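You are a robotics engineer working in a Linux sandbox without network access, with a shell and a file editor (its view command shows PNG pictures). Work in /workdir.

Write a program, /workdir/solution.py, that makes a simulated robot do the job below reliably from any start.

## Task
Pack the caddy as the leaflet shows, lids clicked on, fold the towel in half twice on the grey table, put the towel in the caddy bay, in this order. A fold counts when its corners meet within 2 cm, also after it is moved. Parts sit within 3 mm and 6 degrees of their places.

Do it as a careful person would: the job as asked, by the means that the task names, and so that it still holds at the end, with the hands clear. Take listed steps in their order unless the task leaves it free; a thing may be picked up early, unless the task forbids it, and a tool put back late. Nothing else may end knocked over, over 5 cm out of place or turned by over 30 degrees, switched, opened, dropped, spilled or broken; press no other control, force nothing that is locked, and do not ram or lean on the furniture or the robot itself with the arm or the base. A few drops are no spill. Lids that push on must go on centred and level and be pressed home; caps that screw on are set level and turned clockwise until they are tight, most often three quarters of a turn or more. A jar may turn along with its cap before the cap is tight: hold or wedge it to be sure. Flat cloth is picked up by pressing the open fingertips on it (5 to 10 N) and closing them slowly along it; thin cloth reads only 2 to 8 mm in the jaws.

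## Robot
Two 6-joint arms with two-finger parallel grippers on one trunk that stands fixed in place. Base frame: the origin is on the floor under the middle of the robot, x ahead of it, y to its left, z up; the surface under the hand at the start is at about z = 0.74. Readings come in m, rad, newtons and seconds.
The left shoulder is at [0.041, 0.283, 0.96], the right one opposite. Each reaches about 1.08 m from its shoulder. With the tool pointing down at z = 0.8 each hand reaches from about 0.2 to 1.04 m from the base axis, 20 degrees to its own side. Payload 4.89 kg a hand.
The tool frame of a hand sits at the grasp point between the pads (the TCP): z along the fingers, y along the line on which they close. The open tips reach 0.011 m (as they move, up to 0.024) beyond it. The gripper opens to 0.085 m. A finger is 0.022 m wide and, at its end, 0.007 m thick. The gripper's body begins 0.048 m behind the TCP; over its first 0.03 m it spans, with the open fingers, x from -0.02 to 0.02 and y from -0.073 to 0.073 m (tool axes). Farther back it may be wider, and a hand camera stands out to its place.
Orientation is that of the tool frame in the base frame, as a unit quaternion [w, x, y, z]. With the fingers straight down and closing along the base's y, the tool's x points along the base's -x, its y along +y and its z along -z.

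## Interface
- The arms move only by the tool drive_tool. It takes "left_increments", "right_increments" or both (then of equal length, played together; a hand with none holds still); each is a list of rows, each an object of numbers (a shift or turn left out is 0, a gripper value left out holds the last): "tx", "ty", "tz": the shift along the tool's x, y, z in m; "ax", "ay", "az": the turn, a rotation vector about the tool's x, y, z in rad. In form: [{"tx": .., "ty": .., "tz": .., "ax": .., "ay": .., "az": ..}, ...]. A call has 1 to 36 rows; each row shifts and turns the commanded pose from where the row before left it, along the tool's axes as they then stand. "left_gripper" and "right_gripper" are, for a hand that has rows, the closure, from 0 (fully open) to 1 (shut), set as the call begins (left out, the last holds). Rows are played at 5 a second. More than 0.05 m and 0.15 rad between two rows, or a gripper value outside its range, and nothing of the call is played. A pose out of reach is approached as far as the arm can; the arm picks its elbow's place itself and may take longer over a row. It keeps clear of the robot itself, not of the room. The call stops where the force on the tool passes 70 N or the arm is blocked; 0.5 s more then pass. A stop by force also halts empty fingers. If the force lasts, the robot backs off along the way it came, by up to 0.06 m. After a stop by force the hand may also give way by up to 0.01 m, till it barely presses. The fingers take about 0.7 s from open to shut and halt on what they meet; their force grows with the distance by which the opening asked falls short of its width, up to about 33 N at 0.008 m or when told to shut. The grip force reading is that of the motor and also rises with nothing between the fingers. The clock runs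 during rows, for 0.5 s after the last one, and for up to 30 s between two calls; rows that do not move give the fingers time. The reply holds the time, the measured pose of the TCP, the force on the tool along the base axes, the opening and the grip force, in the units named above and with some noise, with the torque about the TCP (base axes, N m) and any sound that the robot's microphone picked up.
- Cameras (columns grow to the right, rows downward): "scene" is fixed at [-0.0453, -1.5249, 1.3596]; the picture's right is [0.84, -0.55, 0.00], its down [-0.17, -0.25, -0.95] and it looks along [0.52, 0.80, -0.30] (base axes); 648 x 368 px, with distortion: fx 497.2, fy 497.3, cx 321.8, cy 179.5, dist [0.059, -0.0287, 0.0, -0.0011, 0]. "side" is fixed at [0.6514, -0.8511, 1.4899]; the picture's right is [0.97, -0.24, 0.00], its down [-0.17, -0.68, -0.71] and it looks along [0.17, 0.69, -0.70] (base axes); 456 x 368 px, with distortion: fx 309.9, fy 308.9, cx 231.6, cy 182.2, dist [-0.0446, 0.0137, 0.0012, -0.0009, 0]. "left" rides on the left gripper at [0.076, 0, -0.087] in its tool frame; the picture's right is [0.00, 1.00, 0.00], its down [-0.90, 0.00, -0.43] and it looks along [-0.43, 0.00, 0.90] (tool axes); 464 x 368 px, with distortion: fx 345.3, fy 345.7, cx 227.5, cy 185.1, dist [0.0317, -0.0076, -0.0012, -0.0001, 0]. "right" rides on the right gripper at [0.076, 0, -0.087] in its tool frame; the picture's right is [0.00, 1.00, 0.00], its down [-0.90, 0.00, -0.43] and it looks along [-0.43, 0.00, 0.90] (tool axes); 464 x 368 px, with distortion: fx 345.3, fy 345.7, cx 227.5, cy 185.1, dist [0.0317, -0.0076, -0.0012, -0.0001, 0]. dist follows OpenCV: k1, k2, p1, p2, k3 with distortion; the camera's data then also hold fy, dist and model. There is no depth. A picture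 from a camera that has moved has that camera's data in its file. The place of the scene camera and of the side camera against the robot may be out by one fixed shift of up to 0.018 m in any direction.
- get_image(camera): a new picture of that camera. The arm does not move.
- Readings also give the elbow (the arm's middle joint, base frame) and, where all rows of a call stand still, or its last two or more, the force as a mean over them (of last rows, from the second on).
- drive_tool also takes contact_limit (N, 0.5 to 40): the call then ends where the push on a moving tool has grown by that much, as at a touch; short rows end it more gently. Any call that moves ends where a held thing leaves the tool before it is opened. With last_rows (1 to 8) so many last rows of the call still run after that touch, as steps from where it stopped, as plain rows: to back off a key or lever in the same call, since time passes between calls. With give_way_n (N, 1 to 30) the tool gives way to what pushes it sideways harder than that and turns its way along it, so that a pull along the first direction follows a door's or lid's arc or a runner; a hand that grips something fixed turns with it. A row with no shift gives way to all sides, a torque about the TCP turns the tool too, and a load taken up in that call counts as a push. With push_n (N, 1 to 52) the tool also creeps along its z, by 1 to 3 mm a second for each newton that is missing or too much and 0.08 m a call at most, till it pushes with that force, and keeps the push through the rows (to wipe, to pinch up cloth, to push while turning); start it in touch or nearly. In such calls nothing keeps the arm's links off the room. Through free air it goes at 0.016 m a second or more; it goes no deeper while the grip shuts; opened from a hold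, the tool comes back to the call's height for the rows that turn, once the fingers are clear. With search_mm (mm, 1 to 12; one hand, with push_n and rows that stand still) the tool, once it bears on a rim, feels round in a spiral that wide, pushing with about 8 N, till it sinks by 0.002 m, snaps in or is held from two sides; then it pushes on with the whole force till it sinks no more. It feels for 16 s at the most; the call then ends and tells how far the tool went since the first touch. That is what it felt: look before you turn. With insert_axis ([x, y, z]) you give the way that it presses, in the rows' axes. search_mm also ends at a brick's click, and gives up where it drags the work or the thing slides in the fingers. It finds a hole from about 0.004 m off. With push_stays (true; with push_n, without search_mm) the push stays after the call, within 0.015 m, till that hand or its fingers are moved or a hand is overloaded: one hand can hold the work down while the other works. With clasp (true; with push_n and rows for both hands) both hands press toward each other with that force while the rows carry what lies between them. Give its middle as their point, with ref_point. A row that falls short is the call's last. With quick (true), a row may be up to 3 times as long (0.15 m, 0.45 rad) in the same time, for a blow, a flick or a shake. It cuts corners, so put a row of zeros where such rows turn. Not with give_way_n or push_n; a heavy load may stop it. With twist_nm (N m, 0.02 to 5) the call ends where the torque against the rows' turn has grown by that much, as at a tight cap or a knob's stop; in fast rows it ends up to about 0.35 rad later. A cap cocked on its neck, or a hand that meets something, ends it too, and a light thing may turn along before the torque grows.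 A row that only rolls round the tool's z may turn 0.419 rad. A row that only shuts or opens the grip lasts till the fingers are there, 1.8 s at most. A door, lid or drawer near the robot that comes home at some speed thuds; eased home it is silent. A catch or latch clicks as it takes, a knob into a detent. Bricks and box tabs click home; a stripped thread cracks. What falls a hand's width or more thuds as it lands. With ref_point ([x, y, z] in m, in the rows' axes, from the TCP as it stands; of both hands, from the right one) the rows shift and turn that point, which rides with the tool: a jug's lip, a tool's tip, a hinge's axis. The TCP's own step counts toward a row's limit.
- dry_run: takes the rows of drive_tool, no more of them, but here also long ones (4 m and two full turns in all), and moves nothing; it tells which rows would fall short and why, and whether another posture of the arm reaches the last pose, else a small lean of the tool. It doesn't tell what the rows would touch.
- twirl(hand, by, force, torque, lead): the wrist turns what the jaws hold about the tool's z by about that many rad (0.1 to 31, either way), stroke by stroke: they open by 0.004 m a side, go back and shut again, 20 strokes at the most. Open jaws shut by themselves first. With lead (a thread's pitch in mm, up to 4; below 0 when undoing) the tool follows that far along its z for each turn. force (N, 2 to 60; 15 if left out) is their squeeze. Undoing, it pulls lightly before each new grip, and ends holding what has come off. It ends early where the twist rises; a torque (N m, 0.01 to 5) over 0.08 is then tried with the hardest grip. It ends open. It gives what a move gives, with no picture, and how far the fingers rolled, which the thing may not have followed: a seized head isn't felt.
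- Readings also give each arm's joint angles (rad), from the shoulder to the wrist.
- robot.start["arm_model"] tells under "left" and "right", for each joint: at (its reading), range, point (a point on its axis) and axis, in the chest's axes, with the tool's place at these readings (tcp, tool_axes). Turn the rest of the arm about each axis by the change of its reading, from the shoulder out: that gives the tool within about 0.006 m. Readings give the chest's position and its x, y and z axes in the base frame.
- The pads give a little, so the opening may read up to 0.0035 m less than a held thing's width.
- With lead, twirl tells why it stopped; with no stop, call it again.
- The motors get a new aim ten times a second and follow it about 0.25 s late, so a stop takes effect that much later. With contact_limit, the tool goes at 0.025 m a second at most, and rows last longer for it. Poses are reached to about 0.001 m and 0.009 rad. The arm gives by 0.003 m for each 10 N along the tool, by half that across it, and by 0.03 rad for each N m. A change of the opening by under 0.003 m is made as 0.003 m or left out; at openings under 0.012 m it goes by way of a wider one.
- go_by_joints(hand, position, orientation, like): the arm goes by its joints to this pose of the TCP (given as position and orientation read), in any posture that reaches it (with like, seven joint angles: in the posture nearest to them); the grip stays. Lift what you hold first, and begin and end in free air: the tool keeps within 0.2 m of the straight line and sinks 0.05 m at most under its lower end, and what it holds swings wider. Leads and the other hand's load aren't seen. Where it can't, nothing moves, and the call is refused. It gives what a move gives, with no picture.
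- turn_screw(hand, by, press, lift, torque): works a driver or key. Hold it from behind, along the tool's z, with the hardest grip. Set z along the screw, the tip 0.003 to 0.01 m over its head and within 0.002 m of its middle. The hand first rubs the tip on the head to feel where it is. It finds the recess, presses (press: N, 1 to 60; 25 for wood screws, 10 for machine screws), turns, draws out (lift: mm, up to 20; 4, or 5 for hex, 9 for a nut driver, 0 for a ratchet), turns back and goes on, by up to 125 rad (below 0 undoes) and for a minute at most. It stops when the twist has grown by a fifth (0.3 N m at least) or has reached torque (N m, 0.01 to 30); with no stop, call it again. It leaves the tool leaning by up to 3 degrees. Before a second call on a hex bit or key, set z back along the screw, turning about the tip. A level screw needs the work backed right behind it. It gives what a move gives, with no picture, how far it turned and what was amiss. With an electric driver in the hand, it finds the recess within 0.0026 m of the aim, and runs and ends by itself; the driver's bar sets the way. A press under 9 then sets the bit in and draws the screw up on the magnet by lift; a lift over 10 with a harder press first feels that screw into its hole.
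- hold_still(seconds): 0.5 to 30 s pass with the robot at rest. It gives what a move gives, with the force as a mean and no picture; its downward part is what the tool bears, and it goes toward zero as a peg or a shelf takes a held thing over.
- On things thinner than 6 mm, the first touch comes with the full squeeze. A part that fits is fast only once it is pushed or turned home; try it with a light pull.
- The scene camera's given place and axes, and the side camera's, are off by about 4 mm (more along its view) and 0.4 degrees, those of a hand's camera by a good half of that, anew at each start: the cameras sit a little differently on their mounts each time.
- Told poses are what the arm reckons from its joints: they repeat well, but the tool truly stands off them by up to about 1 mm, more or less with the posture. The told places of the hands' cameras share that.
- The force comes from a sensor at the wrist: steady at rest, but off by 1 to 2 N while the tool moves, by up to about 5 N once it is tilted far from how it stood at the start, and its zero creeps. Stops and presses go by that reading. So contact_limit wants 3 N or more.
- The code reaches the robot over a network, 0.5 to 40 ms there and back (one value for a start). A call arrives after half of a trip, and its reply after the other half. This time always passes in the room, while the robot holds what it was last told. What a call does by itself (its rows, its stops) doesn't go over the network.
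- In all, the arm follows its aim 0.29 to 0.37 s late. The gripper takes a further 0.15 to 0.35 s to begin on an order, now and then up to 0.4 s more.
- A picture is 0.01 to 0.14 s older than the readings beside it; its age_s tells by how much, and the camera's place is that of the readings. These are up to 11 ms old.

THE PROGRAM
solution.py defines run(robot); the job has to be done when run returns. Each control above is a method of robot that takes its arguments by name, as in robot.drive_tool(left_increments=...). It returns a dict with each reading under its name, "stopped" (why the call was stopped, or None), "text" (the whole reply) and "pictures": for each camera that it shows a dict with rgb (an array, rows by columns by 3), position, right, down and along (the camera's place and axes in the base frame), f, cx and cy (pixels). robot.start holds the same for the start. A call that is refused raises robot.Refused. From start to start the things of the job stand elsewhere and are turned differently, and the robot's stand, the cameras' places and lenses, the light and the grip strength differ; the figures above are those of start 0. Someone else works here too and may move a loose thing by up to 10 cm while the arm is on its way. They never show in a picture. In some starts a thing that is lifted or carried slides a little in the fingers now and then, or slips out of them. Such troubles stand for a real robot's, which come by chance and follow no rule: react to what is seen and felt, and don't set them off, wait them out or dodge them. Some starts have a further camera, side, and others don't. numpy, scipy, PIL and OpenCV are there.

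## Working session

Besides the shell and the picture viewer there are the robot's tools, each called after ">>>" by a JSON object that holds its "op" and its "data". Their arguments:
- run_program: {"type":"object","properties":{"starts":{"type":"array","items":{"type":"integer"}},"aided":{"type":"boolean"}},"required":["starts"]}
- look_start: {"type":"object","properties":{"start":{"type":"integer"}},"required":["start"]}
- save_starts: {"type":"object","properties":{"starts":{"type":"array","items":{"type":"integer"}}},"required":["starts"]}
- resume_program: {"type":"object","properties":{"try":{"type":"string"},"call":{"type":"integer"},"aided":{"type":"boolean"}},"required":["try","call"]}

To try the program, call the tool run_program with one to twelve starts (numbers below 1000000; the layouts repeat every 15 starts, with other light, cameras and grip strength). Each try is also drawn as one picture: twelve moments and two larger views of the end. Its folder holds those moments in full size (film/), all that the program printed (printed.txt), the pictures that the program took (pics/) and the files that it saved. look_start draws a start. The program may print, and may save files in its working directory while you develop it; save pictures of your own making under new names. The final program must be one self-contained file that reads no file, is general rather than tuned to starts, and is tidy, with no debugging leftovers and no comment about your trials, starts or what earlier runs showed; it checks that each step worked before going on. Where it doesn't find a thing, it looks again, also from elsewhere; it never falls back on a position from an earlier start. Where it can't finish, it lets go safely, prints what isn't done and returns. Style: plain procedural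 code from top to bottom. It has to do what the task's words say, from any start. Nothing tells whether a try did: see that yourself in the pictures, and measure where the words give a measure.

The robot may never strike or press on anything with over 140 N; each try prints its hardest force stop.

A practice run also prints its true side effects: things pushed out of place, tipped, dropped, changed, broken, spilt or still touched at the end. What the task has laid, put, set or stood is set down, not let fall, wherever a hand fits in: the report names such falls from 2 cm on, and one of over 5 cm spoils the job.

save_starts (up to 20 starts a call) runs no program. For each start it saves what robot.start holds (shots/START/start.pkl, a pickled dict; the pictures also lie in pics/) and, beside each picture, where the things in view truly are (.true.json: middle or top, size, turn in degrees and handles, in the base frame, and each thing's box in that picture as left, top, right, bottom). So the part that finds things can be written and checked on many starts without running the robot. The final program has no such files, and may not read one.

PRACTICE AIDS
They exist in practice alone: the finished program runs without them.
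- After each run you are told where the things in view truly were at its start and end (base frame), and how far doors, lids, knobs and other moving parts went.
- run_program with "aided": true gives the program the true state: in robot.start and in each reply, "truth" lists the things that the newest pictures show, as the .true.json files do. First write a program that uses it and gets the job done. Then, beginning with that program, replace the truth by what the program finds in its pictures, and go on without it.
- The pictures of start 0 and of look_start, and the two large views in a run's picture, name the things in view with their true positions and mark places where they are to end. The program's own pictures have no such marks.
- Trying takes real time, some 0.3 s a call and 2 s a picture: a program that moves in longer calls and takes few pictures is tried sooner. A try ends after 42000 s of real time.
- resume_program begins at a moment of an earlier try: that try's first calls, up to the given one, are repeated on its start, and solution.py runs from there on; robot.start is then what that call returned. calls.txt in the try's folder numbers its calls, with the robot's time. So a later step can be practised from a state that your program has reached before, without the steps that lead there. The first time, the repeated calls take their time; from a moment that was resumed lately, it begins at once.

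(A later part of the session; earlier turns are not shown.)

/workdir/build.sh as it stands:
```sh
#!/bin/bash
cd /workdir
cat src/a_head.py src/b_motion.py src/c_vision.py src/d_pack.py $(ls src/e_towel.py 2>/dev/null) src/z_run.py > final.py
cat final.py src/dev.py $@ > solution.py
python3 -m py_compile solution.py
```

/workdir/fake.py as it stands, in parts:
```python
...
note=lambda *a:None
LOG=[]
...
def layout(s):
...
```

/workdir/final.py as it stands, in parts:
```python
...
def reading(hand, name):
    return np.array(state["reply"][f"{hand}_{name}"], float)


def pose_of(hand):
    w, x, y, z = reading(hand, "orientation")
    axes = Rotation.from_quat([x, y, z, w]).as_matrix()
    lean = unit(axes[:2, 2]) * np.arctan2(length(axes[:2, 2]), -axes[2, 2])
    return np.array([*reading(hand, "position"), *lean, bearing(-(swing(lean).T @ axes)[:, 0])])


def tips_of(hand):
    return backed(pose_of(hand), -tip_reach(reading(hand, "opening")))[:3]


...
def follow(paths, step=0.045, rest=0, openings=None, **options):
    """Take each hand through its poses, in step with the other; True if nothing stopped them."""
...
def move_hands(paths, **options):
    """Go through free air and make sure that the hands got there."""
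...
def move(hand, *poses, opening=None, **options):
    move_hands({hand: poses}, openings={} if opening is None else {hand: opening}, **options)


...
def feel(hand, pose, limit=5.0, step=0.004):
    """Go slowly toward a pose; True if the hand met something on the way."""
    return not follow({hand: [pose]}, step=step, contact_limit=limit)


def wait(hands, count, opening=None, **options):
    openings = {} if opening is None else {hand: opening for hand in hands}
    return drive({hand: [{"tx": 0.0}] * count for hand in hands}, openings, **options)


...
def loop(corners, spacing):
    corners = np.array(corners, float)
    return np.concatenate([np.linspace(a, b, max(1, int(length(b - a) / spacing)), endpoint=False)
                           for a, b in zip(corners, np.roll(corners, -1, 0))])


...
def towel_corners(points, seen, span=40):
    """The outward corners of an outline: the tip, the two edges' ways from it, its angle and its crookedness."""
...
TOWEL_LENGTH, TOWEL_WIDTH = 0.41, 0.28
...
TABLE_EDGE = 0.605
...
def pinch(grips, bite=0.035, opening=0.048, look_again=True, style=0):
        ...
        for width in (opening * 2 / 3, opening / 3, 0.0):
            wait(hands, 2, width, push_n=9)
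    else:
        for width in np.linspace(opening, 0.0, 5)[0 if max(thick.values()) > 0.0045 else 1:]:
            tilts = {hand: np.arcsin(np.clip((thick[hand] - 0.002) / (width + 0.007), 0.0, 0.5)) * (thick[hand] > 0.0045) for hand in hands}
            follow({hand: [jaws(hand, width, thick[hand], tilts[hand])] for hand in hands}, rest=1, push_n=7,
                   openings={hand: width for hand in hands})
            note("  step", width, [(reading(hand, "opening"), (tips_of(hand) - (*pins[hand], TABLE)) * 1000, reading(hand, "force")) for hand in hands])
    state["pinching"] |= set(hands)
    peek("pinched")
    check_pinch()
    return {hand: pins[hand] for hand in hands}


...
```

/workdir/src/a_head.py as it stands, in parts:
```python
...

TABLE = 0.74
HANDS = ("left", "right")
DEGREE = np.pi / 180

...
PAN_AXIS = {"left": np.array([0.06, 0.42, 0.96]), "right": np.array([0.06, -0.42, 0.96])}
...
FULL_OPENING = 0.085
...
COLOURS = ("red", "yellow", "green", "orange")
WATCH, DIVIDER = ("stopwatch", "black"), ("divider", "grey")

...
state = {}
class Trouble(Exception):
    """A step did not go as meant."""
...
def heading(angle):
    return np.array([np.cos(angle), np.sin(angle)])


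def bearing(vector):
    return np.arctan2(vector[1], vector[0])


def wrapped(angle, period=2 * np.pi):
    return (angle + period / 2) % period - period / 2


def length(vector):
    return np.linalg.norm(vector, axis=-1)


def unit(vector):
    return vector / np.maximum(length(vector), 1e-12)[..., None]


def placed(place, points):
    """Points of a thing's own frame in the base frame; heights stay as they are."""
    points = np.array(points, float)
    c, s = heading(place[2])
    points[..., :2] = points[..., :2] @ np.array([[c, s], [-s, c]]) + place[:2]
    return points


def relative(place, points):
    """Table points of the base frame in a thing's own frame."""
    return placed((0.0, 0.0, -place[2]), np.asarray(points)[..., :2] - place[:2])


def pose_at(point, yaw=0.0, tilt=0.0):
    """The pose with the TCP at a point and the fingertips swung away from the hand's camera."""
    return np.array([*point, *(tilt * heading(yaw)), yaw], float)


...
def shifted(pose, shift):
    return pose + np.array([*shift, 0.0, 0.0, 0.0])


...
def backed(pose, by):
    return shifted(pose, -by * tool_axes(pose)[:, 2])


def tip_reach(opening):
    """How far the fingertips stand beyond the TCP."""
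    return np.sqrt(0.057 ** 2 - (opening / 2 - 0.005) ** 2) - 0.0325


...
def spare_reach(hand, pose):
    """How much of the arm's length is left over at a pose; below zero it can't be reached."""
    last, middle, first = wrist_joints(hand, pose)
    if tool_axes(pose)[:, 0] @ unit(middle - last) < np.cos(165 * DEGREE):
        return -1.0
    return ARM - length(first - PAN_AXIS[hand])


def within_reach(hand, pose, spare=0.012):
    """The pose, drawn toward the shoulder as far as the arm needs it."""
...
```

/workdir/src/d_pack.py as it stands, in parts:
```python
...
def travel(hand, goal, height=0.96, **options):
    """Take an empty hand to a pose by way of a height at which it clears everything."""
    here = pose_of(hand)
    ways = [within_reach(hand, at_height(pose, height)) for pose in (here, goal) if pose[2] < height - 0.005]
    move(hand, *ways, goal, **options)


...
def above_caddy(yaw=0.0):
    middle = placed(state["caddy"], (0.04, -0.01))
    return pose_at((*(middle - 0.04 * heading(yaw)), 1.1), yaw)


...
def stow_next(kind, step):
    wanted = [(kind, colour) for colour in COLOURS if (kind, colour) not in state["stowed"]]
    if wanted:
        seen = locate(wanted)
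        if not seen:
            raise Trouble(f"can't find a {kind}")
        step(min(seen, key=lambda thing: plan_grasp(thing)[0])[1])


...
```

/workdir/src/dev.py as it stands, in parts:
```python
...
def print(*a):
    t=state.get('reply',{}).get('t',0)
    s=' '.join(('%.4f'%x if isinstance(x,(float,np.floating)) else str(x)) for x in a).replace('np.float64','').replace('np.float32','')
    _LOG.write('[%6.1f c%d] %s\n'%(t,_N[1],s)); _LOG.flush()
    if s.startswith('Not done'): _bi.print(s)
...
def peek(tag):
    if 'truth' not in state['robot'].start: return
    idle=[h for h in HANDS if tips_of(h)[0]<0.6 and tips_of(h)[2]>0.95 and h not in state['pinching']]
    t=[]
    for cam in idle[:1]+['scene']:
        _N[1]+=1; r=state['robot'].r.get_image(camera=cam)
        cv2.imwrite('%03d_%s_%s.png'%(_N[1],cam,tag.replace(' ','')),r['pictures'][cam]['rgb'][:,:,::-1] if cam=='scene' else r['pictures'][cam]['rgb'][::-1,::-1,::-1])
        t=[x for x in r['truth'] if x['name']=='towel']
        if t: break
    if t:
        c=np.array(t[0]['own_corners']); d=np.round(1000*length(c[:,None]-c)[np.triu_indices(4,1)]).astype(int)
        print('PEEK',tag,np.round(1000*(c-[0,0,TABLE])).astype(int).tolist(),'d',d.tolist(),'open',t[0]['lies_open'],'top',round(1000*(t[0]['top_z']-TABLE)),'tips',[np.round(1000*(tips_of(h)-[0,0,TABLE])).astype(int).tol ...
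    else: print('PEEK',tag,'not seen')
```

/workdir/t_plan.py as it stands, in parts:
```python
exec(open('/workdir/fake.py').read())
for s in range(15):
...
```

View /workdir/v/a.png

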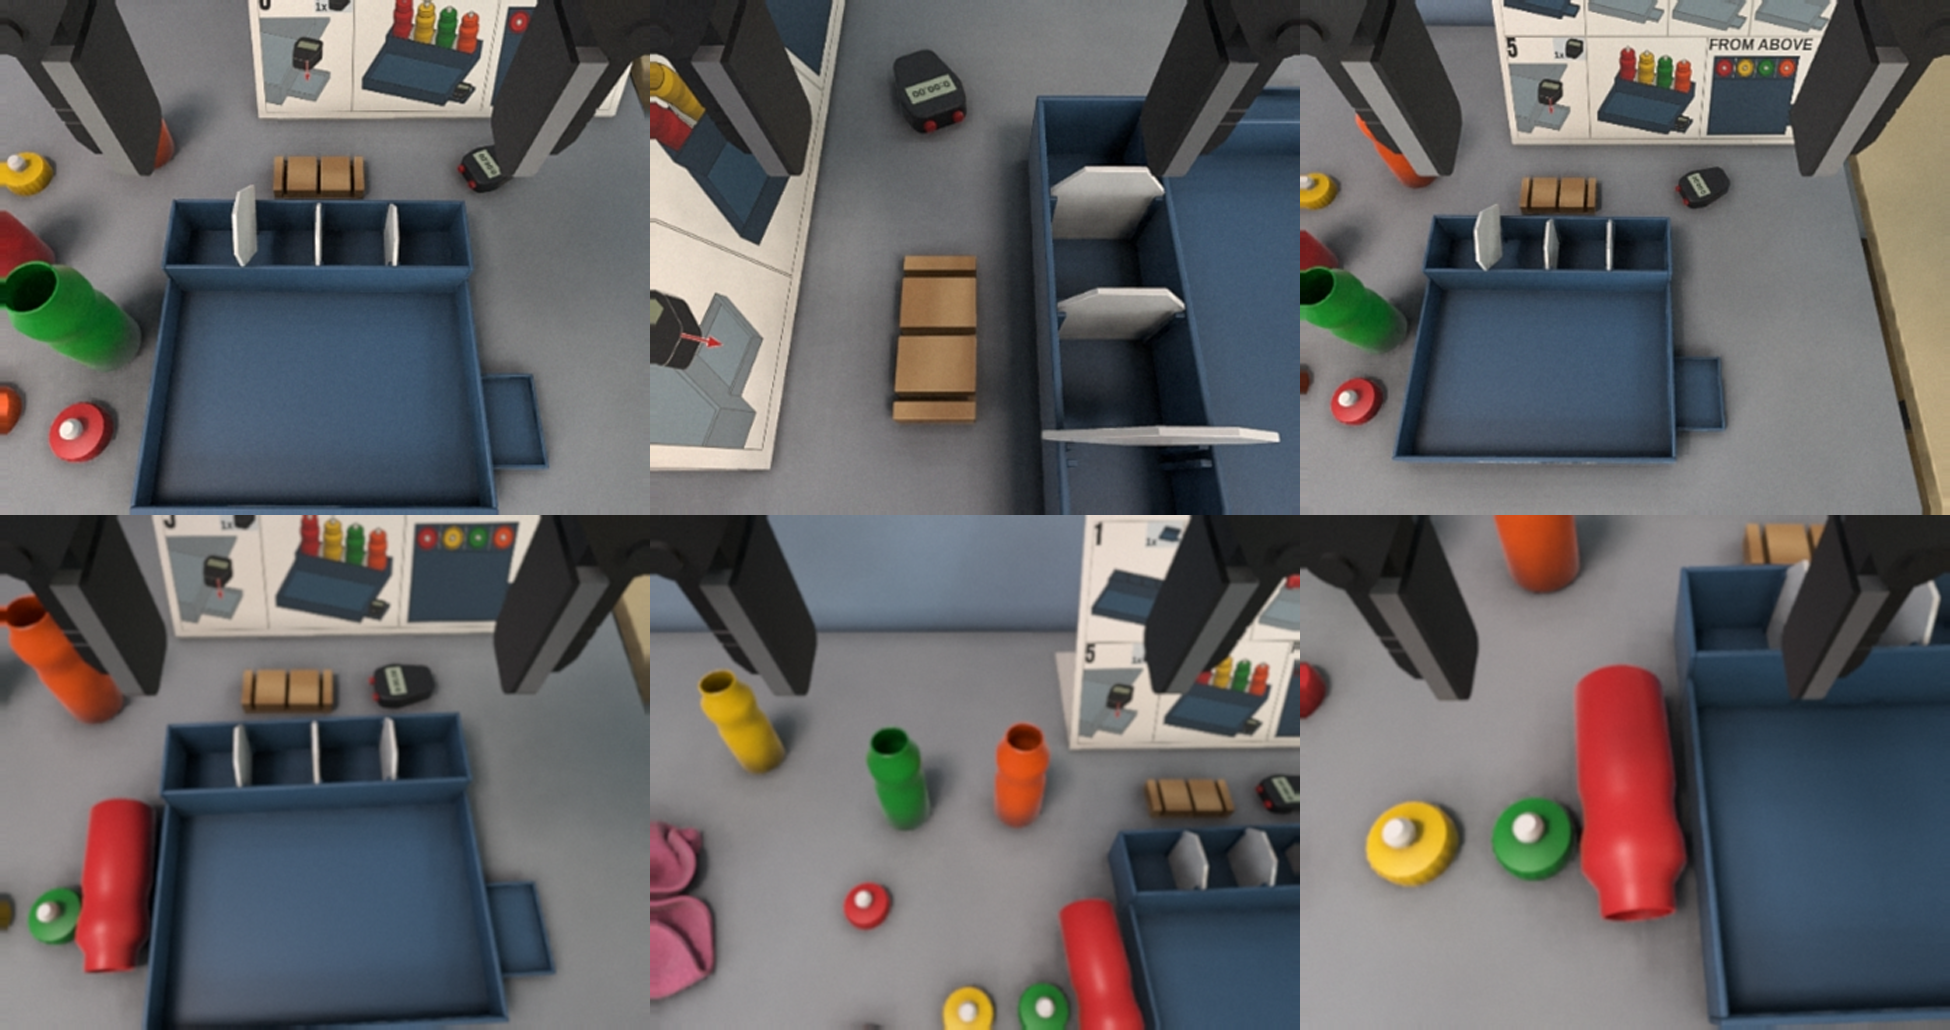

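```bash
cd /workdir && cp src/e_towel.py v/e_towel_009.py && cat > src/e_towel.py <<'E'
# ---------------------------------------------------------------- handling cloth

def cloth_pose(hand, point, height, yaw, lean=(0.0, 0.0), opening=0.004):
    """The pose with the fingertips at a height over a table point, leaning outward as far as the reach needs."""
    pose = np.array([*point[:2], TABLE + height, *lean, yaw])
    outward = unit(pose[:2] - PAN_AXIS[hand][:2])
    for _ in range(50):
        if spare_reach(hand, backed(pose, tip_reach(opening))) >= 0.012:
            break
        pose[3:5] += DEGREE * outward
    return within_reach(hand, backed(pose, tip_reach(opening)), 0.008)


def closing_along(way, about):
    """The yaw, near a given one, at which the fingers close along a level direction."""
    return about + wrapped(bearing(way) - np.pi / 2 - about, np.pi)


def over(hand, height):
    """The hand's pose with the fingertips at least this high."""
    return cloth_pose(hand, tips_of(hand), max(height, tips_of(hand)[2] - TABLE), pose_of(hand)[5])


def stand_by(hand):
    """Where a hand waits while the other works on the towel."""
    return pose_at((0.47, state["middle"] + SIDE[hand] * 0.38, 1.02), -SIDE[hand] * 55 * DEGREE, 20 * DEGREE)


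def survey(hand, y, height):
    """The towel's outline, seen from above by one hand while the other stands by."""
    other = HANDS[hand == "left"]
    move_hands({hand: [over(hand, 0.22), cloth_pose(hand, (0.66, y), height, 0.0)],
                other: [over(other, 0.22), stand_by(other)]}, openings=dict.fromkeys(HANDS, FULL_OPENING), rest=1)
    return towel_outline(look(hand))


def edge_near(hand, point, way, aside):
    """Where the hand's camera sees the towel's edge stand out farthest against a direction, near a point."""
    points, seen = towel_outline(look(hand))
    ahead, across = relative((*point, bearing(way)), points).T
    near = seen & (np.abs(ahead) < 0.035) & (np.abs(across) < aside)
    if not near.any():
        raise Trouble("the towel isn't where it was seen")
    return points[near & (ahead < ahead[near].min() + 0.0015)].mean(0)


def pinch(grips, bite=0.03, aside=0.03):
    """Pinch the towel at its edge: one finger holds it down while the other sweeps the edge up against it.

    Each grip is a point of the edge, the way into the cloth and a yaw to stay near.
    Gives the points of the edge as they were seen from close by.
    """
    hands, opening = list(grips), bite + 0.016
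    ways = {hand: grips[hand][1] for hand in hands}
    yaws = {hand: closing_along(*grips[hand][1:]) for hand in hands}
    move_hands({hand: [over(hand, 0.13), cloth_pose(hand, grips[hand][0], 0.13, yaws[hand])] for hand in hands},
               openings=dict.fromkeys(hands, FULL_OPENING), rest=1)
    edges = {hand: edge_near(hand, *grips[hand][:2], aside) for hand in hands}
    note("close look", [(edges[hand] - grips[hand][0]) * 1000 for hand in hands])

    def jaws(hand, width, height, tilt=0.0):
        return cloth_pose(hand, edges[hand] + (bite - width / 2 * np.cos(tilt)) * ways[hand],
                          height - width / 2 * np.sin(tilt), yaws[hand], tilt * ways[hand], width)

    move_hands({hand: [jaws(hand, opening, 0.055)] for hand in hands}, openings=dict.fromkeys(hands, opening))
    follow({hand: [jaws(hand, opening, 0.022)] for hand in hands}, step=0.02)
    wait(hands, 8, push_n=7)
    thick = {hand: tips_of(hand)[2] - TABLE for hand in hands}
    note("pressed", thick, [reading(hand, "force") for hand in hands])
    for width in np.linspace(opening, 0.0, 5)[int(max(thick.values()) < 0.0045):]:
        tilts = {hand: np.arcsin(np.clip((thick[hand] - 0.0025) / (width + 0.007), 0.0, 0.5)) for hand in hands}
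        follow({hand: [jaws(hand, width, thick[hand], tilts[hand])] for hand in hands}, rest=1, push_n=7,
               openings=dict.fromkeys(hands, width))
    state["pinching"] |= set(hands)
    peek("pinched")
    check_pinch()
    return edges


def check_pinch():
    note("holding", [(hand, reading(hand, "opening"), reading(hand, "force")) for hand in state["pinching"]])
    if any(reading(hand, "opening") < 0.0015 for hand in state["pinching"]):
        raise Trouble("the towel isn't in the fingers")


def haul(paths, step=0.04, rest=0):
    """Move the hands that hold the towel."""
    if not follow(paths, step=step, rest=rest):
        raise Trouble("the towel slipped or caught: " + state["reply"]["stopped"])
    check_pinch()


def unpinch(hands, opening=0.04, away=(0.0, 0.0, 0.03)):
    state["pinching"] -= set(hands)
    wait(hands, 2, opening)
    peek("opened")
    follow({hand: [shifted(pose_of(hand), away)] for hand in hands}, step=0.015)
    move_hands({hand: [over(hand, 0.12)] for hand in hands})


def lay_off():
    """Lay the towel on the table from whichever hand still holds it."""
    holding = [hand for hand in HANDS if hand in state["pinching"] and reading(hand, "opening") > 0.001]
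    state["pinching"] = set()
    wait([hand for hand in HANDS if hand not in holding[:1]], 2, 0.05)
    for hand in holding[:1]:
        other, y = HANDS[hand == "left"], state["middle"]
        move(other, over(other, 0.22), stand_by(other))
        move(hand, over(hand, 0.5), cloth_pose(hand, (0.76, y - 0.1), 0.5, 0.0), cloth_pose(hand, (0.76, y + 0.16), 0.03, 0.0))
        unpinch([hand])


def rectangle(points):
    """The corners of the least rectangle round points (near right, far right, far left, near left), and how full it is."""
    corners = cv2.boxPoints(cv2.minAreaRect(points.astype(np.float32))).astype(float)
    corners = corners[np.argsort(wrapped(bearing((corners - corners.mean(0)).T)))]
    full = cv2.contourArea(points.astype(np.float32)) / cv2.contourArea(corners.astype(np.float32))
    note("rectangle", length(corners[1] - corners[0]), length(corners[3] - corners[0]), full, corners.tolist())
    return corners, full


# ---------------------------------------------------------------- spreading the towel

def inward(points, tip):
    """The way into the cloth from a corner of its outline."""
    return unit(unit(points[np.abs(length(points - tip) - 0.03) < 0.005] - tip).mean(0))


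def trail():
    """Let the towel hang from the left hand and draw it out along the table; gives its outline and its trailing end."""
    y, here = state["middle"], tips_of("left")
    haul({"left": [over("left", 0.06), cloth_pose("left", (0.72, here[1] - 0.08), DIAGONAL + 0.02, 0.0),
                   cloth_pose("left", (0.68, y - 0.2), DIAGONAL + 0.02, 0.0)]}, rest=3)
    peek("hang")
    haul({"left": [cloth_pose("left", (0.68, y - 0.18), DIAGONAL - 0.04, 0.0), cloth_pose("left", (0.7, y - 0.08), DIAGONAL - 0.07, 0.0),
                   cloth_pose("left", (0.8, y + 0.25), 0.11, 0.0), cloth_pose("left", (0.82, y + 0.32), 0.04, 0.0)]})
    move("right", cloth_pose("right", (0.66, y - 0.1), 0.28, 0.0), rest=1)
    points, seen = towel_outline(look("right"))
    peek("trailed")
    return points, points[np.argmax(length(points - tips_of("left")[:2]) * seen)]


def abreast(span, y, stops):
    """Paths for both hands side by side; each stop is an x, a height and the left hand's yaw, which the right mirrors."""
    return {hand: [cloth_pose(hand, (x, y + SIDE[hand] * span / 2), height, SIDE[hand] * yaw * DEGREE)
                   for x, height, yaw in stops] for hand in HANDS}


def drape(span, drop, y, yaw, height=0.008):
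    """With both hands holding corners this far apart, draw the hanging towel over the table's edge onto it."""
    haul({hand: [over(hand, 0.06)] for hand in HANDS})
    haul(abreast(span, y, [(0.68, drop + 0.03, yaw), (TABLE_EDGE - 0.04, drop + 0.03, yaw),
                           (TABLE_EDGE - 0.04, drop - 0.09, yaw)]), rest=1)
    peek("hang2")
    end = TABLE_EDGE + 0.035 + drop
    haul(abreast(span, y, [(0.7, 0.1, yaw), (end - 0.04, height + 0.017, yaw), (end, height, yaw)]), step=0.035)
    peek("draped")


def spread(points, seen):
    """Find two corners across the towel, from them two along it, and lay it out by those."""
    y = state["middle"]
    corners = towel_corners(points, seen)
    note("heap corners", [(corner["tip"], round(corner["angle"] / DEGREE), round(corner["crooked"] * 1000, 1)) for corner in corners])
    if not corners:
        raise Trouble("no corner of the towel in view")
    tip = min(corners, key=lambda corner: abs(corner["angle"] - 87 * DEGREE) / 3 + 150 * corner["crooked"])["tip"]
    for _ in range(4):
        pinch({"left": (tip, inward(points, tip), 45 * DEGREE)})
        points, tip = trail()
        note("trail length", length(tip - tips_of("left")[:2]), tip)
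        if length(tip - tips_of("left")[:2]) > DIAGONAL - 0.075:
            break
        unpinch(["left"])
        move("right", stand_by("right"))
    else:
        raise Trouble("can't find two opposite corners of the towel")
    pinch({"right": (tip, inward(points, tip), 0.0)})
    drape(DIAGONAL - 0.08, 0.21, y + 0.06, -30)
    unpinch(["right"])
    move("right", cloth_pose("right", (0.66, y - 0.06), 0.28, 0.0), opening=FULL_OPENING, rest=1)
    points, seen = towel_outline(look("right"))
    corners, held = towel_corners(points, seen), tips_of("left")[:2]
    note("triangle corners", [(corner["tip"], length(corner["tip"] - held), round(corner["angle"] / DEGREE), round(corner["crooked"] * 1000, 1)) for corner in corners])
    corners = [corner for corner in corners if abs(length(corner["tip"] - held) - (TOWEL_LENGTH - 0.025)) < 0.045]
    if not corners:
        raise Trouble("can't make out the towel's long edge")
    tip = min((corner["tip"] for corner in corners), key=lambda tip: tip[0])
    pinch({"right": (tip, inward(points, tip), 45 * DEGREE)})
    drape(TOWEL_LENGTH - 0.055, TOWEL_WIDTH - 0.025, y, -45)
    unpinch(HANDS)


# ---------------------------------------------------------------- folding

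def near_corners(points, seen):
    """The ends of the long edge nearest the robot, left and right, if the towel lies open; else None."""
    tips = [points[np.argmin(points @ (1, -SIDE[hand]))] for hand in HANDS]
    area = cv2.contourArea(points.astype(np.float32)) / (TOWEL_LENGTH * TOWEL_WIDTH)
    note("near corners", tips, length(tips[0] - tips[1]), "area", area)
    if area > 0.8 and abs(length(tips[0] - tips[1]) - TOWEL_LENGTH) < 0.018:
        return dict(zip(HANDS, tips))
    return None


def fold_lengthwise(tips):
    """Draw the towel onto the table by a long edge, and bring that edge back over the other one."""
    y, bite = state["middle"], V["bite1"]
    facing = bearing(tips["left"] - tips["right"]) - np.pi / 2
    pinch({hand: (tips[hand], heading(facing - SIDE[hand] * np.pi / 4), SIDE[hand] * np.pi / 4) for hand in HANDS}, bite)
    inset = bite / np.sqrt(2)
    span, drop = TOWEL_LENGTH - 2 * inset - 0.004, TOWEL_WIDTH - inset
    drape(span, drop, y, 90, 0.035)
    near = TABLE_EDGE + 0.035
    haul(abreast(span, y, [(near + drop - 0.03, 0.08, 80), (near + 0.145, 0.115, 60), (near + 0.06, 0.06, 45)]), step=0.025, rest=1)
    peek("back")
    ways = {hand: heading(-SIDE[hand] * np.pi / 4) for hand in HANDS}
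    lower = {hand: edge_near(hand, np.array([near, y + SIDE[hand] * TOWEL_LENGTH / 2]), ways[hand], 0.04) for hand in HANDS}
    note("lower corners", lower, length(lower["left"] - lower["right"]))
    along = unit(lower["left"] - lower["right"])
    middle = (lower["left"] + lower["right"]) / 2 + 0.9 * inset * along[::-1] * (1, -1)
    haul({hand: [cloth_pose(hand, middle + SIDE[hand] * (span + 0.004) / 2 * along, height, SIDE[hand] * np.pi / 4)
                 for height in (0.025, V["low1"])] for hand in HANDS}, step=0.015, rest=1)
    peek("over")
    unpinch(HANDS, 0.05)


def fold_across(corners):
    """Turn the right end of the folded strip over onto its left end."""
    along, across = unit(corners[3] - corners[0]), unit(corners[1] - corners[0])
    bite, depth = V["bite2"], V["depth2"]
    move("right", stand_by("right"))
    pinch({"left": (corners[0] + depth * across, along, 0.0)}, bite, 0.006)
    start, pin, low = pose_of("left"), tips_of("left")[:2], tips_of("left")[2] - TABLE
    goal = corners[3] + depth * across - 0.75 * bite * along
    note("goal", goal, "from", pin)
    path = [cloth_pose("left", pin + share * (goal - pin), low + share * (0.022 - low) + 0.42 * length(goal - pin) * np.sin(angle),
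                       start[5], start[3:5] + share * (-V["tilt2"] * DEGREE * along - start[3:5]))
            for angle in np.linspace(0, np.pi, 13)[1:] for share in [(1 - np.cos(angle)) / 2]]
    haul({"left": path[:6]})
    peek("mid")
    haul({"left": path[6:]}, rest=1)
    peek("over")
    unpinch(["left"], bite + 0.01, (*(0.06 * along), 0.015))
    peek("left")
    spot = corners[3] + 0.015 * across - 0.012 * along
    move("left", cloth_pose("left", spot, 0.06, 0.0), opening=0.0)
    feel("left", cloth_pose("left", spot, 0.008, 0.0), 6.0, 0.005)
    note("pat", tips_of("left")[2] - TABLE)
    move("left", over("left", 0.12))


def stow_towel(corners):
    """Take the folded towel by its spine and draw it over the wall into the bay."""
    along = unit(corners[3] - corners[0])
    spine, caddy = (corners[0] + corners[1]) / 2, state["caddy"]
    if V["grasp"] == 0:
        pinch({"right": (spine, along, 0.0)}, V["bite3"], 0.01)
    else:
        tilt, yaw, opening = 35 * DEGREE, closing_along(along, 0.0), 0.07
        move("right", cloth_pose("right", spine, 0.13, yaw), rest=1)
        spine = edge_near("right", spine, along, 0.01)

        def jaws(width, ahead, above=0.0):
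            return cloth_pose("right", spine + (ahead + width / 2 * np.cos(tilt)) * along,
                              above + 0.006 + width / 2 * np.sin(tilt), yaw, tilt * along, width)

        move("right", jaws(opening, -0.03, 0.03), jaws(opening, -0.02), opening=opening)
        move("right", jaws(opening, V["bite3"] - 0.045), step=0.008)
        peek("scoop")
        for width in (0.05, 0.035, 0.02, 0.0):
            follow({"right": [jaws(max(width, 0.02), V["bite3"] - 0.045 + (opening - max(width, 0.02)) * 0.3)]}, rest=2, openings={"right": width})
        state["pinching"].add("right")
        peek("pinched")
        check_pinch()
    yaw, lean = caddy[2], pose_of("right")[3:5]
    here = relative(caddy, tips_of("right"))
    if V["hang"]:
        stops = [(here[0], here[1] + 0.03, 0.08), (here[0], here[1] + 0.1, 0.26), (0.0, 0.085, 0.26), (0.0, 0.075, 0.195),
                 (0.0, 0.0, 0.13), (0.0, -0.06, 0.06), (0.0, -0.082, 0.025)]
        leans = [0.5, 0, 0, 0, 0.3, 0.6, 0.6]
    else:
        stops = [(here[0], here[1], 0.05), (0.0, here[1] - 0.08, 0.085), (0.0, 0.1, 0.095), (0.0, -0.04, 0.08), (0.0, -0.082, 0.025)]
        leans = [1, 1, 1, 0.8, 0.6]
    path = [cloth_pose("right", placed(caddy, stop[:2]), stop[2], yaw, share * lean) for stop, share in zip(stops, leans)]
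    haul({"right": path[:3]}, step=0.025, rest=1)
    peek("carry")
    haul({"right": path[3:]}, step=0.02, rest=1)
    peek("in bay")
    unpinch(["right"], 0.045)
    travel("right", above_caddy(), rest=1, opening=FULL_OPENING)
    corners, full = rectangle(towel_outline(look("right"), TABLE + 0.015)[0])
    note("in caddy frame", relative(state["caddy"], corners).tolist())
    peek("end")


V = {}


def do_towel():
    k = (int(np.argmin(length(np.array(BAYS) - state["bay0"]))) + 3) % 15
    V.update(bite1=(0.024, 0.03)[k % 2], low1=(0.009, 0.014)[k // 2 % 2], depth2=(0.035, 0.065)[k % 2], bite2=(0.028, 0.04)[k // 2 % 2],
             tilt2=(15, 35, 50)[k // 4 % 3], grasp=k // 3 % 2, bite3=(0.04, 0.055)[k % 2], hang=k % 3 == 2)
    state["middle"] = y = max(0.08, placed(state["caddy"], [(-0.096, 0.1375), (0.165, 0.1375)])[:, 1].max() + 0.33)
    note("variant", k, V, "middle", y)
    where = state["towel"][:, 1].mean()
    for _ in range(5):
        try:
            outline = survey("left", where, 0.43)
            where = y + 0.03
            peek("survey")
            tips = near_corners(*outline)
            if tips is None:
                spread(*outline)
                continue
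            fold_lengthwise(tips)
            corners, full = rectangle(survey("right", y, 0.33)[0])
            peek("fold1")
            fold_across(corners)
            corners, full = rectangle(survey("right", y + 0.04, 0.25)[0])
            peek("fold2")
            stow_towel(corners)
            return
        except Trouble as trouble:
            print("Trying again:", trouble)
            lay_off()
E
python3 - <<'E'
import re
p='/workdir/src/a_head.py'; s=open(p).read()
s=s.replace('''WATCH, DIVIDER =''','''TOWEL_LENGTH, TOWEL_WIDTH = 0.414, 0.274
DIAGONAL = np.hypot(TOWEL_LENGTH, TOWEL_WIDTH)
WATCH, DIVIDER =''').replace('''TABLE = 0.74
HANDS = ("left", "right")
''','''TABLE, TABLE_EDGE = 0.74, 0.605
HANDS = ("left", "right")
SIDE = {"left": 1, "right": -1}
''')
open(p,'w').write(s)
p='/workdir/src/d_pack.py'; s=open(p).read()
s=s.replace('''    wanted = [(kind, colour) for colour in COLOURS if (kind, colour) not in state["stowed"]]
''','''    wanted = [(kind, colour) for colour in COLOURS if (kind, colour) not in state["stowed"]
              and (kind == "bottle" or ("bottle", colour) in state["stowed"])]
''')
open(p,'w').write(s)
E
./build.sh && cat > t_towel.py <<'E'
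exec(open('/workdir/fake.py').read())
BAYS=[[0,0]]*12
peek=lambda t:None
def poly(c):
    c=np.array(c,float); p=loop(c,0.001); return p,np.ones(len(p),bool)
def look(h): return h
stage=[0]
def edge_near(hand,point,way,aside): return np.array(point)
def towel_outline(view,z=0):
    f=sys._getframe(1).f_code.co_name; g=sys._getframe(2).f_code.co_name; y=state['middle']
    if f=='trail': return poly([(.82,y+.32),(.66,y+.1),(.69,y-.13),(.84,y+.05)])
    if f=='spread': return poly([(.85,y+.27),(.64,y-.06),(.85,y-.19)])
    stage[0]+=1
    A=np.array(state['tw']['own_corners'])[3,:2]
    return poly([None,[A,A+(.1,-.3),A+(.3,-.2),A+(.25,.0)],[(.63,y-.205),(.91,y-.205),(.91,y+.205),(.63,y+.205)],[(.63,y-.205),(.77,y-.205),(.77,y+.205),(.63,y+.205)],
       [(.63,y),(.77,y),(.77,y+.205),(.63,y+.205)],[(.63,y-.205),(.77,y-.205),(.77,y),(.63,y)]][stage[0]])
for s in (0,9,11,4,7,2,5):
    layout(s); state['pinching']=set(); stage[0]=0; BAYS=[[9,9]]*s+[state['bay0']]; LOG.clear(); do_towel(); print(s,state['robot'].t, 'max lean',max(length(p[3:5]) for h,p,_ in LOG)/DEGREE,stage)
E
python3 t_towel.py
```

```text
0 159.90000000000003 max lean 35.00000000000001 [5]
9 162.90000000000006 max lean 30.000000000000018 [5]
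11 165.90000000000006 max lean 30.00000000000001 [5]
4 162.70000000000005 max lean 35.0 [5]
7 160.70000000000002 max lean 50.00000000000002 [5]
2 166.10000000000002 max lean 35.0 [5]
5 167.70000000000007 max lean 50.000000000000036 [5]
```

```bash
cd /workdir && python3 - <<'E'
p='/workdir/src/e_towel.py'; s=open(p).read()
a=s.index('        move("right", jaws(opening, V["bite3"] - 0.045), step=0.008)'); b=s.index('        state["pinching"].add("right")')
s=s[:a]+'''        move("right", jaws(opening, (V["bite3"] - 0.045) * 0.7), step=0.008)
        peek("scoop")
        wait(["right"], 5, 0.0)
'''+s[b:]
open(p,'w').write(s)
E
./build.sh && python3 t_towel.py | head -3
```

```text
0 157.20000000000007 max lean 35.0 [5]
9 162.90000000000006 max lean 30.000000000000018 [5]
11 165.90000000000006 max lean 30.00000000000001 [5]
```

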